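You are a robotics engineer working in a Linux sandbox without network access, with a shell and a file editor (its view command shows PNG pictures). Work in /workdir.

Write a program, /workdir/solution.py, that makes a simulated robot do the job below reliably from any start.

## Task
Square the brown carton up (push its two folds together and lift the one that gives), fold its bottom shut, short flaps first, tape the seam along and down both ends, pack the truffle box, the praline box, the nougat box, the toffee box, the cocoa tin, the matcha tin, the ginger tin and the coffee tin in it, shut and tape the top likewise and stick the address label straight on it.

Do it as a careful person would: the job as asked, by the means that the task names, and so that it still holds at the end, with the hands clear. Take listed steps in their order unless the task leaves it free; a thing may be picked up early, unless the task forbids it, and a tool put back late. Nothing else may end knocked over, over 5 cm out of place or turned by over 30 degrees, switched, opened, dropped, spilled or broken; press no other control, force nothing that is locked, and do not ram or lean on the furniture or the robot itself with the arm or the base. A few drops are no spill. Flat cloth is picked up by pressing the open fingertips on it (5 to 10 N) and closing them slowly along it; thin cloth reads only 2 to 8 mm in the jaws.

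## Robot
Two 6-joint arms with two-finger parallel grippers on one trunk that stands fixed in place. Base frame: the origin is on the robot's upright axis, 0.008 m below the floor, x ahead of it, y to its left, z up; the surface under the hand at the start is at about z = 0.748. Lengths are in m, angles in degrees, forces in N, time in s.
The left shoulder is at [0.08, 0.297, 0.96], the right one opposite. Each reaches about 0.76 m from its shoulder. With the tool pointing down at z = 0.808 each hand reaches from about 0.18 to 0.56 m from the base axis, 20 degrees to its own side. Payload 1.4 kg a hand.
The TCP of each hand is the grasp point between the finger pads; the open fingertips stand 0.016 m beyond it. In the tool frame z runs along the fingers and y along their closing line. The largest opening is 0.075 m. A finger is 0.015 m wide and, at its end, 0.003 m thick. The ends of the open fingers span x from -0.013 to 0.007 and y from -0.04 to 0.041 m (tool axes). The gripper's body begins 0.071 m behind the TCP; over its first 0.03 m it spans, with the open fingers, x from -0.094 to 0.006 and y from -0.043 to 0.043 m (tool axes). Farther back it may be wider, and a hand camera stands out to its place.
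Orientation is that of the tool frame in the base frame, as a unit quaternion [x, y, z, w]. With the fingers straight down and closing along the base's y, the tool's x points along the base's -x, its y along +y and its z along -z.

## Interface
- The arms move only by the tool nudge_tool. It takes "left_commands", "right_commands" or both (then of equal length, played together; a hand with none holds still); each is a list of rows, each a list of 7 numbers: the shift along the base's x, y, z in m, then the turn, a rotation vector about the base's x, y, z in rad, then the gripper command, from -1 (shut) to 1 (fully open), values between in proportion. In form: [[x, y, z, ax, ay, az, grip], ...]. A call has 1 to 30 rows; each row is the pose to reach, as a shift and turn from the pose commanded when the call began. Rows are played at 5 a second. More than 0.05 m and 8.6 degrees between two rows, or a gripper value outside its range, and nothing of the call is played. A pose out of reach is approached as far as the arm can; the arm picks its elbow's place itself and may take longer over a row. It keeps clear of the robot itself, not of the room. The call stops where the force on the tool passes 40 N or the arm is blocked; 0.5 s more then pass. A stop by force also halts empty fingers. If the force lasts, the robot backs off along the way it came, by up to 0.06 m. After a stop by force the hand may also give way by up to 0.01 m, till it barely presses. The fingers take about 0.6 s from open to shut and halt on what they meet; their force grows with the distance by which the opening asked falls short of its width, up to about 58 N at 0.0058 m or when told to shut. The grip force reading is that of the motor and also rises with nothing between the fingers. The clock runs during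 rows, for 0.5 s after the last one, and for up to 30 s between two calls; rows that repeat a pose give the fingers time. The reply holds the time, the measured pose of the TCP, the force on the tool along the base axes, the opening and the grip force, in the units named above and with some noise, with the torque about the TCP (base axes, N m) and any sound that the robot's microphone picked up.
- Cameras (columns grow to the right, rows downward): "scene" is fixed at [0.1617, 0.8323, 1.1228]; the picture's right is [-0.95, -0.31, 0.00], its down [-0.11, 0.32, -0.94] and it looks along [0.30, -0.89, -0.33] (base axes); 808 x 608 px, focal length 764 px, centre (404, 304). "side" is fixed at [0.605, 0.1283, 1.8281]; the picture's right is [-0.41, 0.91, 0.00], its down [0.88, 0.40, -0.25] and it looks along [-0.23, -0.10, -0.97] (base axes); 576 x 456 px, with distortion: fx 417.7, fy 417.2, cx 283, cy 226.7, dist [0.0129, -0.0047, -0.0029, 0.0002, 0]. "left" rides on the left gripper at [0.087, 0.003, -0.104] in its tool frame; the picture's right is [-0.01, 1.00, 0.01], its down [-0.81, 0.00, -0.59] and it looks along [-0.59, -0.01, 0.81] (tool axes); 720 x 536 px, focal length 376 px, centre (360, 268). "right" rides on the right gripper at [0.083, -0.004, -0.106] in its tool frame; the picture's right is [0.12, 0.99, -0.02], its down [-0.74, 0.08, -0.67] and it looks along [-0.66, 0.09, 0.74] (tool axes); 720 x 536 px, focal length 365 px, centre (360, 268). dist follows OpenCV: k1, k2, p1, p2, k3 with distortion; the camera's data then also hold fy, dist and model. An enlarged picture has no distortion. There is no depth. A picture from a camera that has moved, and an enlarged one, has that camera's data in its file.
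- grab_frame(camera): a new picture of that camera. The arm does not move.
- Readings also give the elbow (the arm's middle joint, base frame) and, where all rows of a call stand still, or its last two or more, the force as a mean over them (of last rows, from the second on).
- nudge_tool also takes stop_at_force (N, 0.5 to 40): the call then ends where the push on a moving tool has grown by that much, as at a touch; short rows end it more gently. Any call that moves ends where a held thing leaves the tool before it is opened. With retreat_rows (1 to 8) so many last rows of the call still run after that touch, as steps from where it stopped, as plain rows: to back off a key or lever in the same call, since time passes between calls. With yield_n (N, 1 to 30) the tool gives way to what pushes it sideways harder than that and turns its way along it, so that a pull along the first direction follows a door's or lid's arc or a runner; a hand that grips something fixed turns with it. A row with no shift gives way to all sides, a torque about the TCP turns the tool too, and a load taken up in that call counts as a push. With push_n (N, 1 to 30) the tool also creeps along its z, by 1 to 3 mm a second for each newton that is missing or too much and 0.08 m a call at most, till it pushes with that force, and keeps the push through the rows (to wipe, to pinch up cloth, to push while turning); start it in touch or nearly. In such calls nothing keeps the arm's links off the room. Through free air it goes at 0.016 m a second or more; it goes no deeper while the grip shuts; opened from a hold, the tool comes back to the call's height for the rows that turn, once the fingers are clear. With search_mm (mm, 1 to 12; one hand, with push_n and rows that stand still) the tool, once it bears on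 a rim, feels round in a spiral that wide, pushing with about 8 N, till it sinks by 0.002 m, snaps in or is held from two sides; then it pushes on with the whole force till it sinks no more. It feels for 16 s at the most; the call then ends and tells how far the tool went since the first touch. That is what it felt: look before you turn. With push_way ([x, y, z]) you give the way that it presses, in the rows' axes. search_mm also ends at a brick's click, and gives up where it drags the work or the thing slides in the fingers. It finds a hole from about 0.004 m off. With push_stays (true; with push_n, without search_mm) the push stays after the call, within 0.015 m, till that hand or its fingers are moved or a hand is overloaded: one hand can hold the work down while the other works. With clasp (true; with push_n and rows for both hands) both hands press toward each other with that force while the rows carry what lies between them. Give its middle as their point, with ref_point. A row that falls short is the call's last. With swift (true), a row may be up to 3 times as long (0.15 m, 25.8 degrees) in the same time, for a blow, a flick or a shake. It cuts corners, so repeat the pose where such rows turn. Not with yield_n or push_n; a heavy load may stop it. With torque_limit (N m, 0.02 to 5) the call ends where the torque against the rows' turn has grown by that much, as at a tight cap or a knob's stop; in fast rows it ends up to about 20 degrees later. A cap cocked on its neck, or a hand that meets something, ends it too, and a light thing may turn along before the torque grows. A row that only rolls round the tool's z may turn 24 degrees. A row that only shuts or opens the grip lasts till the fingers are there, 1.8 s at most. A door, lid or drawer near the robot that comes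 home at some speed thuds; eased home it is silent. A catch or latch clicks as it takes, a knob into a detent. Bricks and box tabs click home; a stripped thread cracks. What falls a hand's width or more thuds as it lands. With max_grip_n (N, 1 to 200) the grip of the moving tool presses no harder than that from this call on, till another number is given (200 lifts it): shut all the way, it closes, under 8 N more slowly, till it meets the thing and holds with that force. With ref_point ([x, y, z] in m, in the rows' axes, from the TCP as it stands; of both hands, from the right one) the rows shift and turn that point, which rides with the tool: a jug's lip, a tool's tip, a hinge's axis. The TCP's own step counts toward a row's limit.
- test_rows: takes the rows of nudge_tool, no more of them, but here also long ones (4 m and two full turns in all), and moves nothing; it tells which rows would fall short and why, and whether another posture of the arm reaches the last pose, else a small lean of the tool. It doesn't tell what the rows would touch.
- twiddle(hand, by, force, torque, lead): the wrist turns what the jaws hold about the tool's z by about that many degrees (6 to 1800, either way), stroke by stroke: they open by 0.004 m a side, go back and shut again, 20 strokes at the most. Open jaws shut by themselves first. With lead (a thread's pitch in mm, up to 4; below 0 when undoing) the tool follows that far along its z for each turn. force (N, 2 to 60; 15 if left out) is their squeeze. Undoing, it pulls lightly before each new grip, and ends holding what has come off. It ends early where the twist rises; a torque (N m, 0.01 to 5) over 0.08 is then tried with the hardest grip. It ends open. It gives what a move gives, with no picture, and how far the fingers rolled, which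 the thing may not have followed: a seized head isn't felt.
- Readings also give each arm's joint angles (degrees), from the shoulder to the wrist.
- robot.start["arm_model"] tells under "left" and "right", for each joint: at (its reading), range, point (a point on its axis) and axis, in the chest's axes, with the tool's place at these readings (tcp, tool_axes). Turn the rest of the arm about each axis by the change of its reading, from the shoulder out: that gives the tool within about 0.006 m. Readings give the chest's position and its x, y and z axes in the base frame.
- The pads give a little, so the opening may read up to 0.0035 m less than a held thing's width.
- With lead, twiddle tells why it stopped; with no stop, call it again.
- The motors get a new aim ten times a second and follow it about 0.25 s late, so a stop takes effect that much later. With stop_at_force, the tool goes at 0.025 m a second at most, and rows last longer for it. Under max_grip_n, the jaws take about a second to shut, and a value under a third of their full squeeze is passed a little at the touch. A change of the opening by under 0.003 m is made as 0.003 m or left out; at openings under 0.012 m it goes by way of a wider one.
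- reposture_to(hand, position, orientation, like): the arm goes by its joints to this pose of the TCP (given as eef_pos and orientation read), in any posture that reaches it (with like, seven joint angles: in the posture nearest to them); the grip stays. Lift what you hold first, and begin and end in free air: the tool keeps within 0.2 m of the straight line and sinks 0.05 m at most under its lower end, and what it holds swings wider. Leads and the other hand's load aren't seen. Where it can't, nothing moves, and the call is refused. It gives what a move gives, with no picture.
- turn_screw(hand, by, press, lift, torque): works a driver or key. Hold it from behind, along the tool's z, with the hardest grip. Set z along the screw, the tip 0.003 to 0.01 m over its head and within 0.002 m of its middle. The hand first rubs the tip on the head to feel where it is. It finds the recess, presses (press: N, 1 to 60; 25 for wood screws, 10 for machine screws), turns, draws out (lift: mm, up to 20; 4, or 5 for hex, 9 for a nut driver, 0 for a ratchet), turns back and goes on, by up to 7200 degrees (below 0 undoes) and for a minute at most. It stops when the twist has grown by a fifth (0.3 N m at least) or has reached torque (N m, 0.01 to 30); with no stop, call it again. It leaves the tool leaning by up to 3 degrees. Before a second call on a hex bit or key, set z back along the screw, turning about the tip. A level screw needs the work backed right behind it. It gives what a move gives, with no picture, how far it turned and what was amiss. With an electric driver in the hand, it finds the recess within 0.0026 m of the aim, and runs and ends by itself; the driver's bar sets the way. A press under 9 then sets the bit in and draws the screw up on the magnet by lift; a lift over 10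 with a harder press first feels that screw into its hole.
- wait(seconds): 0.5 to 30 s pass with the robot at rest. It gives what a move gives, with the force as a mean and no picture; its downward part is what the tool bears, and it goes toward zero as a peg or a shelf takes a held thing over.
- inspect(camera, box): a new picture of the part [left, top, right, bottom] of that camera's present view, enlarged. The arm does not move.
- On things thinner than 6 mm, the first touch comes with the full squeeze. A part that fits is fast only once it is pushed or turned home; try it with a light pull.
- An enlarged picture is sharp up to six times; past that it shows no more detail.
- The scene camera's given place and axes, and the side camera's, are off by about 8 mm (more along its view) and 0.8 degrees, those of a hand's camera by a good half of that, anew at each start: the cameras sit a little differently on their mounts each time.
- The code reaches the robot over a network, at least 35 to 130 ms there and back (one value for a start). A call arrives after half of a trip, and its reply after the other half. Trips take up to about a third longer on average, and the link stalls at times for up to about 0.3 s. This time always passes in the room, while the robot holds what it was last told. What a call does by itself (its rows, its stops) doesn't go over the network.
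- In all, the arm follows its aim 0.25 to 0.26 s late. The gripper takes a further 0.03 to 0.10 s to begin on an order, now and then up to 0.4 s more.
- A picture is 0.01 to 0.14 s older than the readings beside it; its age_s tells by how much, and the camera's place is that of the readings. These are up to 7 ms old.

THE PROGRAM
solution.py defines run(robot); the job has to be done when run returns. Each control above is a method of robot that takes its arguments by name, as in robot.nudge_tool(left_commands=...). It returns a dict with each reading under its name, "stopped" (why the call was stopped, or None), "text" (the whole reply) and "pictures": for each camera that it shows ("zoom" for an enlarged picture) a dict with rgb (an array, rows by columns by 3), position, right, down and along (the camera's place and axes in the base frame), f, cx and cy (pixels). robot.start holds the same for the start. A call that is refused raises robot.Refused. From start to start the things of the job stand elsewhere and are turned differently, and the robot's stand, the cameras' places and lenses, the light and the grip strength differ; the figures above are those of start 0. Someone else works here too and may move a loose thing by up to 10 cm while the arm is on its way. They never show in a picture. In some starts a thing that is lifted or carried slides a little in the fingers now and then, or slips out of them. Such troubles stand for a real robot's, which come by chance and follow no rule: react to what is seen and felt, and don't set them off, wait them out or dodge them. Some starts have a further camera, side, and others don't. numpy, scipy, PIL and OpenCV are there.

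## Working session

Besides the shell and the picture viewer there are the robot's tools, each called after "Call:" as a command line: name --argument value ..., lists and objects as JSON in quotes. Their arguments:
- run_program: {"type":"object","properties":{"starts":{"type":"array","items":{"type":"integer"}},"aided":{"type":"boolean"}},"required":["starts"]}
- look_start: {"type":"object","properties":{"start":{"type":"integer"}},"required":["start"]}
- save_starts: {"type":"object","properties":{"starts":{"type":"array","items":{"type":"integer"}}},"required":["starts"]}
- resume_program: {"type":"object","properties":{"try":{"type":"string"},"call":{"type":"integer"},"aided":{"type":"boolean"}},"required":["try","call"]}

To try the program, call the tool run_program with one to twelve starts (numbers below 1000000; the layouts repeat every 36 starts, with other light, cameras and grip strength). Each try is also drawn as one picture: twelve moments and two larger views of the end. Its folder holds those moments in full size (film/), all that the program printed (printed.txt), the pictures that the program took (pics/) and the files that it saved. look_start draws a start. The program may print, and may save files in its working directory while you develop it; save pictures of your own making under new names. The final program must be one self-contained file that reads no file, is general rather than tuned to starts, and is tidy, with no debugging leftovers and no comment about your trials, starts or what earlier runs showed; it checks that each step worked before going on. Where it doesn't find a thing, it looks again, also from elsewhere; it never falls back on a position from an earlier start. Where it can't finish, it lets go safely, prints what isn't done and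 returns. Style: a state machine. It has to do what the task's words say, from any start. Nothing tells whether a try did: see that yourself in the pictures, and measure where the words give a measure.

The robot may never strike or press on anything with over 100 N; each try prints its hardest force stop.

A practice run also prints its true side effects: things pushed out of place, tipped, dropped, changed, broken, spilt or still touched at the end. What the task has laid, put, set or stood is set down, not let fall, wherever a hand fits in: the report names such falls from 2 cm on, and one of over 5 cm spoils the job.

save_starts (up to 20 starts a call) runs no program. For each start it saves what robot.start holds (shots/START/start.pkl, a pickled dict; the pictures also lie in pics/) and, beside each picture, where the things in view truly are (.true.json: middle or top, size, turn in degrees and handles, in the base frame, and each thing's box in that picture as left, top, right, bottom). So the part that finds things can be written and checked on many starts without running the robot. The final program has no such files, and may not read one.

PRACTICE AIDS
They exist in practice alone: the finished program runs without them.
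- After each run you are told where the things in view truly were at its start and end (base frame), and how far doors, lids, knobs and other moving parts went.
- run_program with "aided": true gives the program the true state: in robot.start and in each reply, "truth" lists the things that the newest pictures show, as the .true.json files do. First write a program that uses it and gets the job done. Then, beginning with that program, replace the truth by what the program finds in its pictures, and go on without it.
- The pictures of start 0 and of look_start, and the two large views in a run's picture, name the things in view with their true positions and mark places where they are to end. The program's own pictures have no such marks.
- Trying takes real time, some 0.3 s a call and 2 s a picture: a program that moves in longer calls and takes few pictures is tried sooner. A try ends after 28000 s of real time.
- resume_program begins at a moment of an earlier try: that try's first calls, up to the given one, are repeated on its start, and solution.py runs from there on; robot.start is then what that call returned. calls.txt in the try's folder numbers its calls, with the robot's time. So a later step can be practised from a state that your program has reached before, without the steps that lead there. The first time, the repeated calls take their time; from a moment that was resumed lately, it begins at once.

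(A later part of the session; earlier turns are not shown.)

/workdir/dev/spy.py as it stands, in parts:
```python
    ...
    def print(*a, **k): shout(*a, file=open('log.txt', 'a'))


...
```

View /tmp/g1.png

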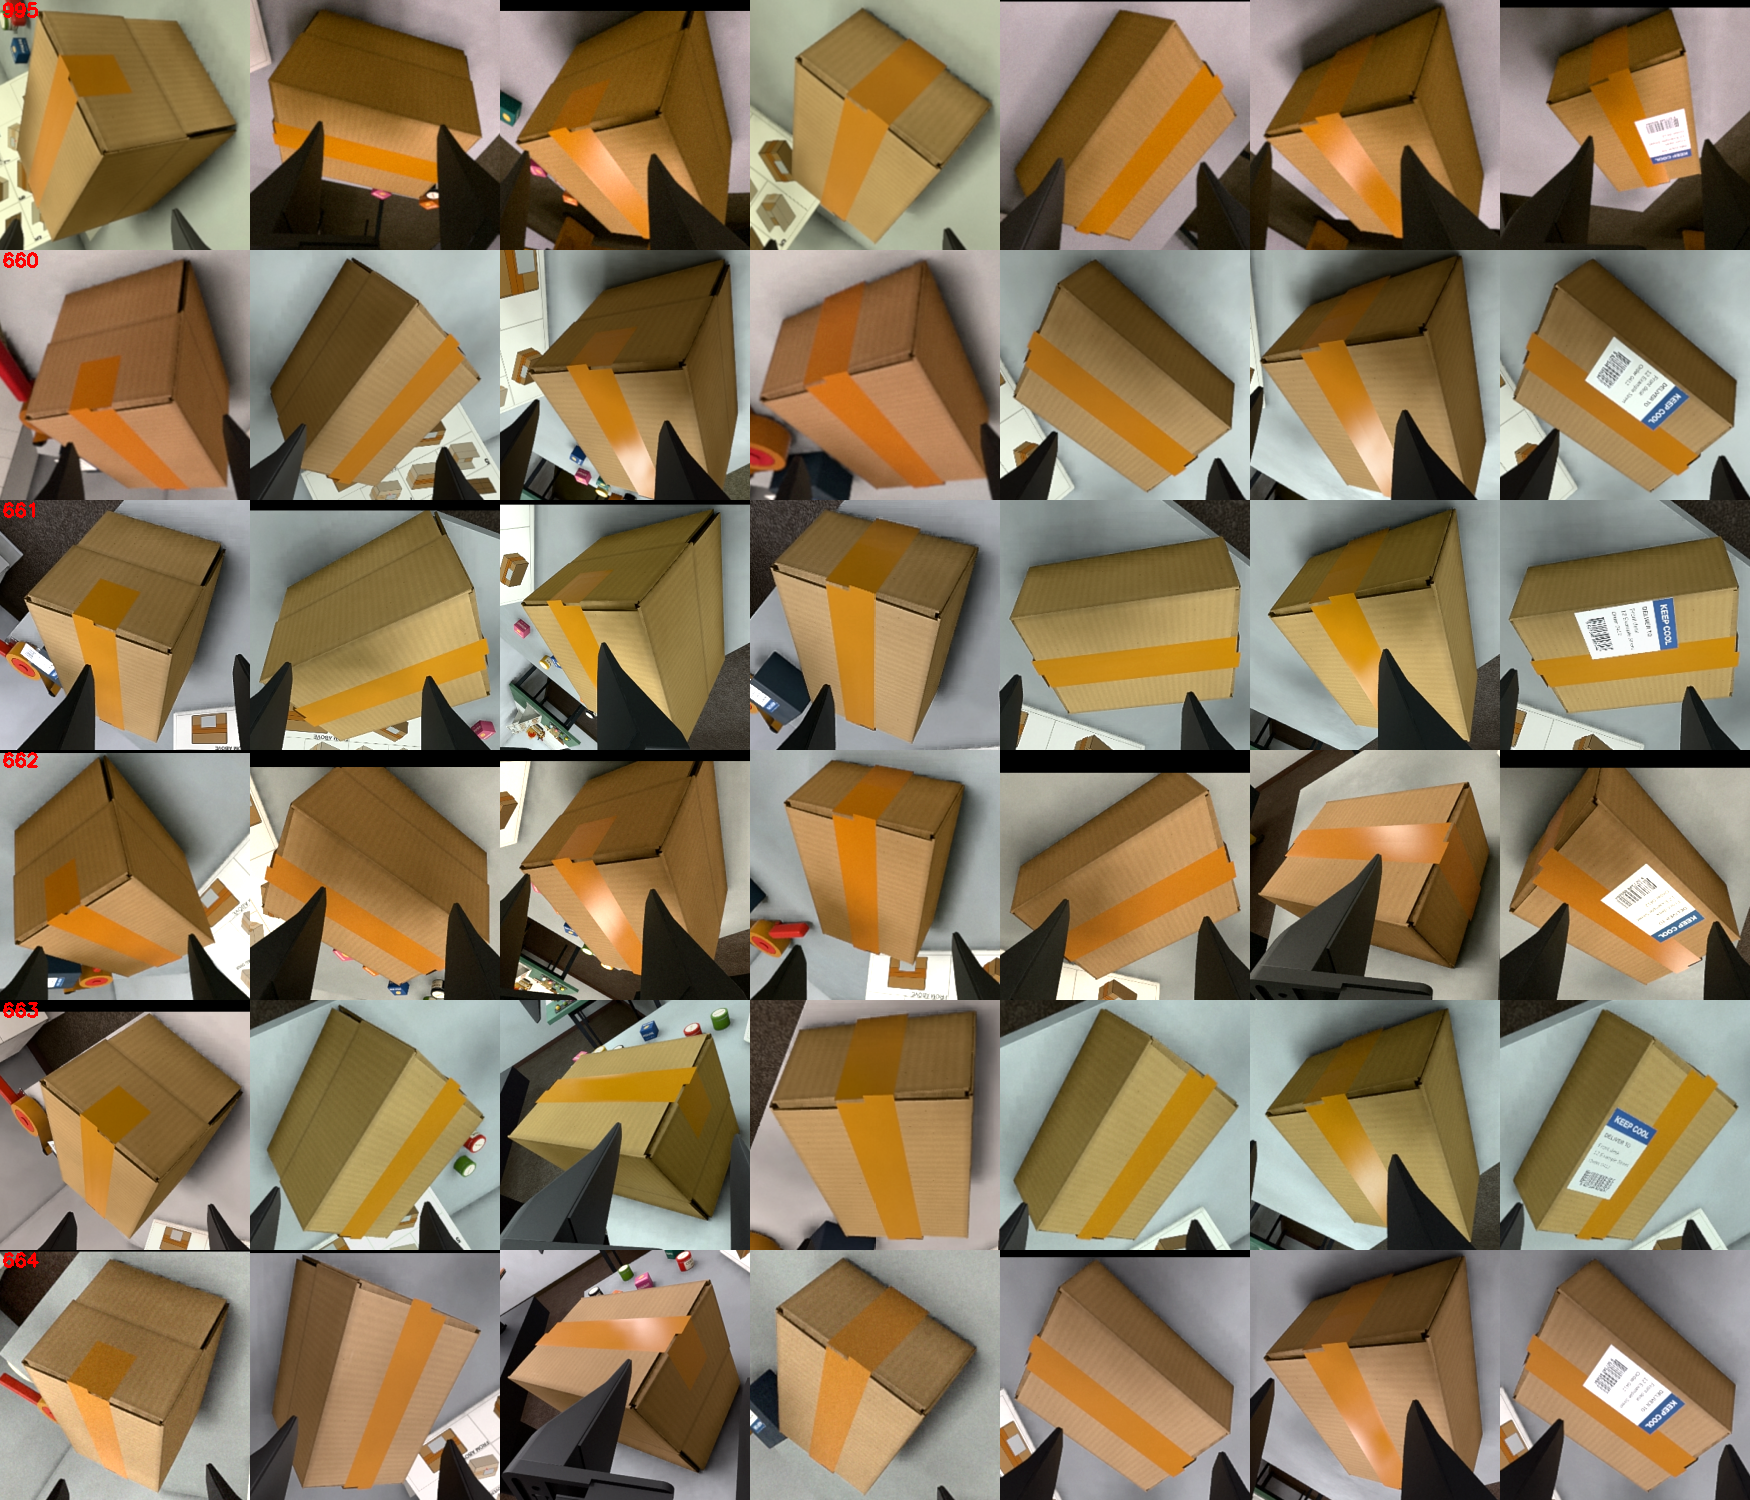

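View /tmp/g2.png

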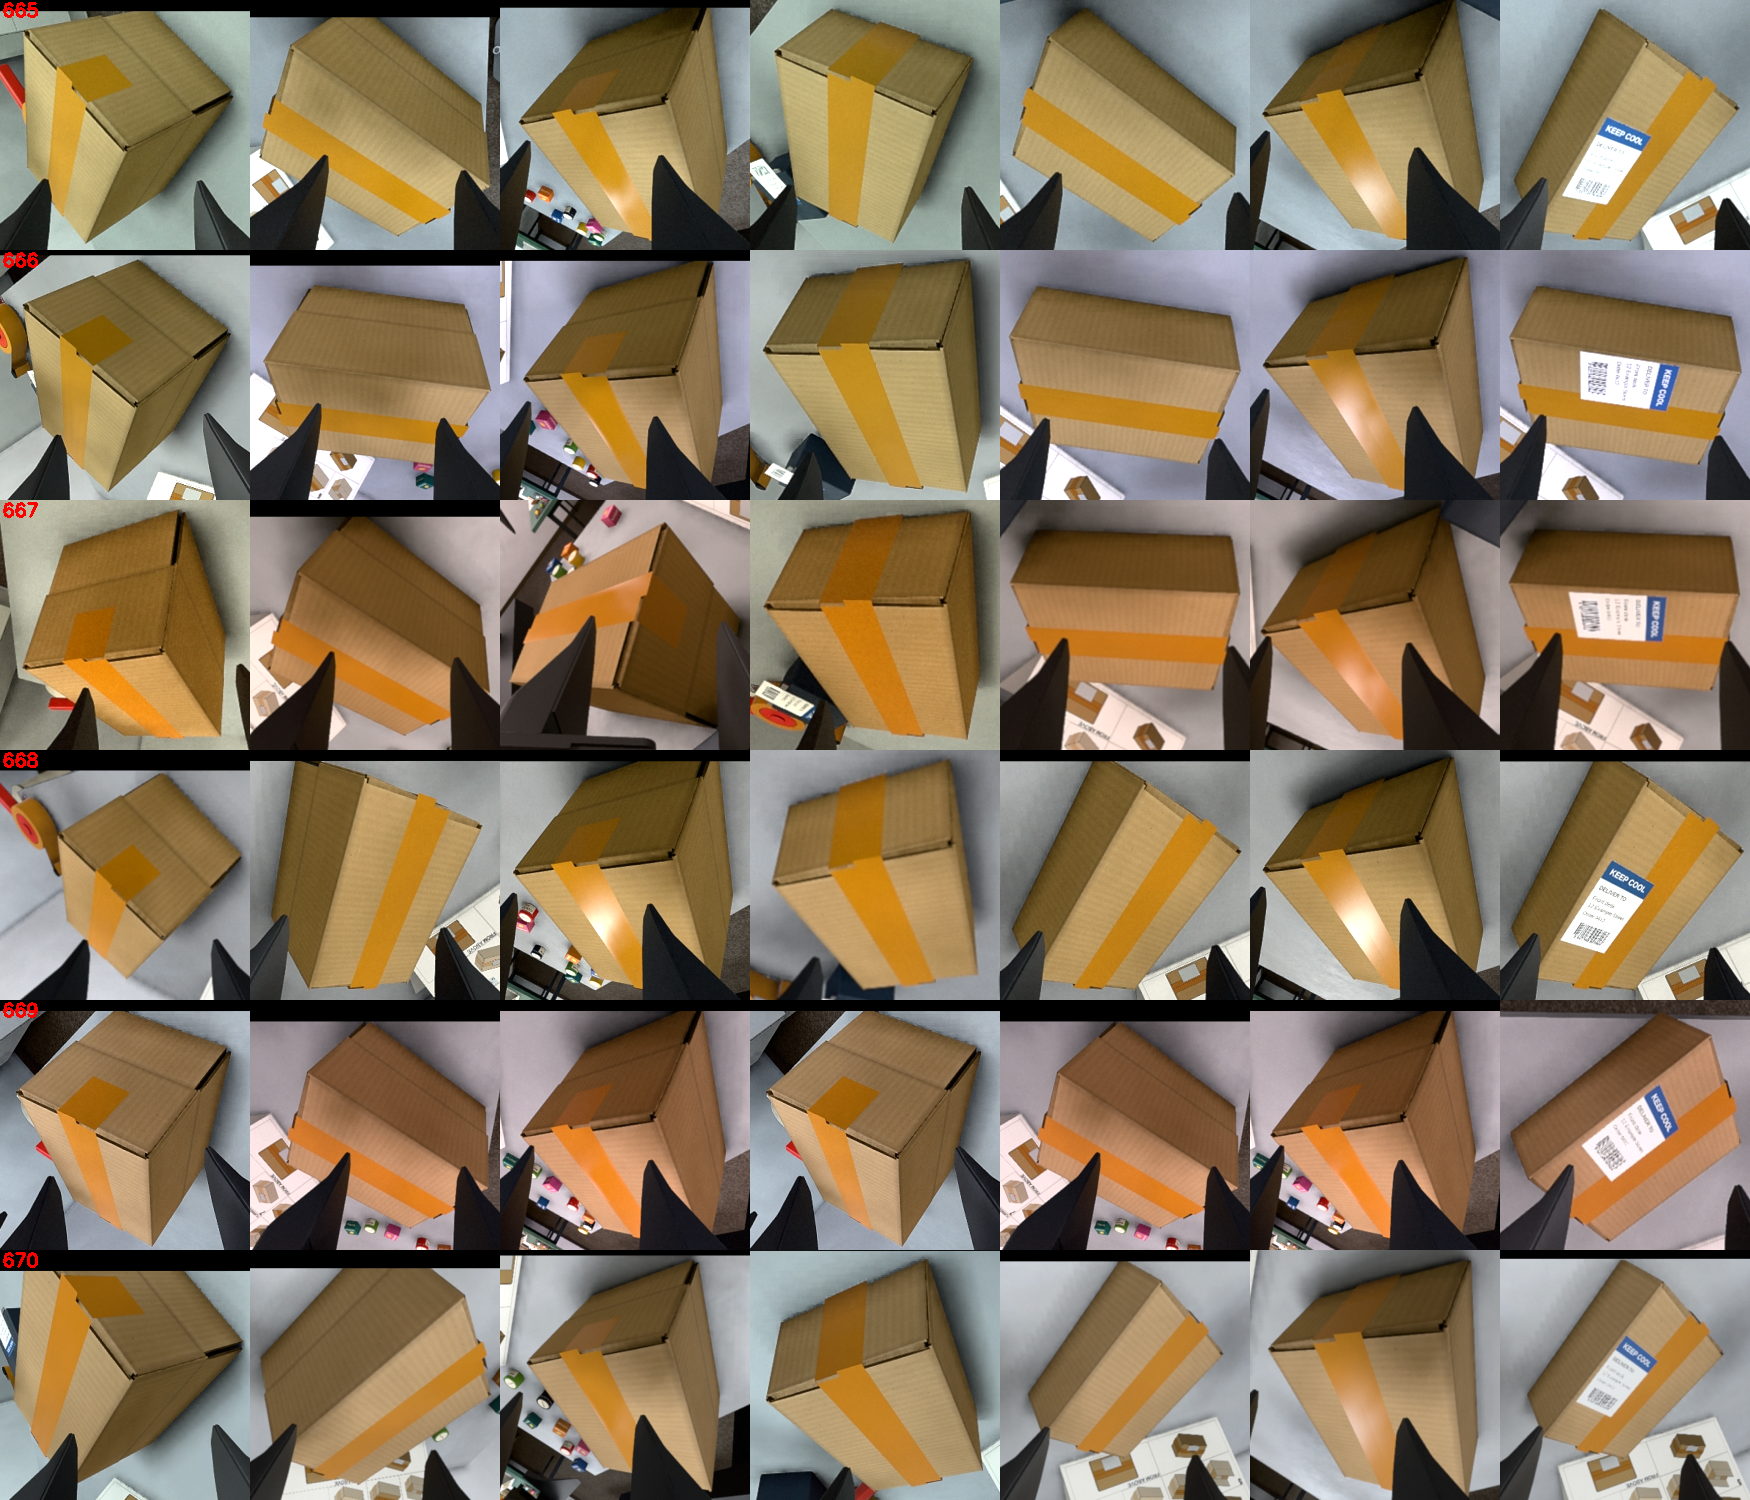

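```bash
cd /workdir && ls runs/141_start669/pics | grep png | sort -n | tail -32 | tr '\n' ' '; echo; ls runs/141_start666/pics | grep png | sort -n | awk -F_ '$1>730 && $1<830' | tr '\n' ' '; echo; tail -130 runs/141_start669/calls.txt | cut -c1-110 | head -70
```

```text
967_scene.png 977_left.png 978_right.png 979_scene.png 983_right.png 989_right.png 993_right.png 996_left.png 997_scene.png 999_left.png 1000_scene.png 1032_left.png 1033_scene.png 1043_left.png 1044_right.png 1045_scene.png 1047_right.png 1049_left.png 1050_right.png 1051_scene.png 1054_left.png 1055_right.png 1056_scene.png 1066_left.png 1067_right.png 1068_scene.png 1070_right.png 1110_left.png 1111_right.png 1112_scene.png 1115_right.png 1127_right.png 
731_scene.png 734_left.png 735_right.png 736_scene.png 752_left.png 753_right.png 754_scene.png 757_left.png 758_right.png 759_scene.png 767_left.png 768_right.png 769_scene.png 771_left.png 772_right.png 773_scene.png 784_left.png 785_right.png 786_scene.png 789_left.png 790_right.png 791_scene.png 801_left.png 802_right.png 803_scene.png 807_left.png 808_right.png 809_scene.png 824_left.png 825_right.png 826_scene.png 829_left.png 
962 1590.0 s nudge_tool
963 1590.0 s grab_frame
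964 1590.1 s grab_frame
965 1591.8 s nudge_tool
966 1593.4 s nudge_tool
967 1594.6 s nudge_tool
968 1595.7 s nudge_tool
969 1596.9 s nudge_tool
970 1600.1 s nudge_tool
971 1601.0 s nudge_tool
972 1602.2 s nudge_tool
973 1604.2 s nudge_tool
974 1606.2 s nudge_tool
975 1609.4 s nudge_tool
976 1610.4 s nudge_tool
977 1613.0 s nudge_tool
978 1615.3 s nudge_tool
979 1617.5 s nudge_tool
980 1619.1 s nudge_tool
981 1620.5 s nudge_tool
982 1621.6 s nudge_tool
983 1623.8 s nudge_tool
984 1624.8 s nudge_tool
985 1625.8 s nudge_tool
986 1627.1 s nudge_tool
987 1628.3 s nudge_tool
988 1629.5 s nudge_tool
989 1630.6 s nudge_tool
990 1631.6 s nudge_tool
991 1632.7 s nudge_tool
992 1634.8 s nudge_tool
993 1637.4 s nudge_tool
994 1639.8 s nudge_tool
995 1642.0 s nudge_tool
996 1642.0 s grab_frame
997 1642.1 s grab_frame
998 1651.0 s nudge_tool
999 1656.3 s nudge_tool
1000 1657.3 s nudge_tool
1001 1658.5 s nudge_tool
1002 1659.4 s nudge_tool
1003 1660.6 s nudge_tool
1004 1662.1 s nudge_tool
1005 1663.9 s nudge_tool
1006 1668.3 s nudge_tool
1007 1668.4 s grab_frame
1008 1668.5 s grab_frame
1009 1668.5 s grab_frame
1010 1672.9 s nudge_tool
1011 1672.9 s grab_frame
1012 1677.5 s nudge_tool
1013 1677.6 s grab_frame
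1014 1677.7 s grab_frame
1015 1677.7 s grab_frame
1016 1695.1 s nudge_tool
1017 1696.1 s nudge_tool
1018 1696.1 s grab_frame
1019 1696.2 s grab_frame
1020 1696.3 s grab_frame
1021 1699.4 s nudge_tool
1022 1703.5 s nudge_tool
1023 1704.5 s nudge_tool
1024 1705.4 s nudge_tool
1025 1707.3 s nudge_tool
1026 1708.1 s reposture_to
1027 1708.9 s reposture_to
1028 1709.7 s nudge_tool
1029 1715.8 s nudge_tool
1030 1715.9 s grab_frame
1031 1716.0 s grab_frame
```

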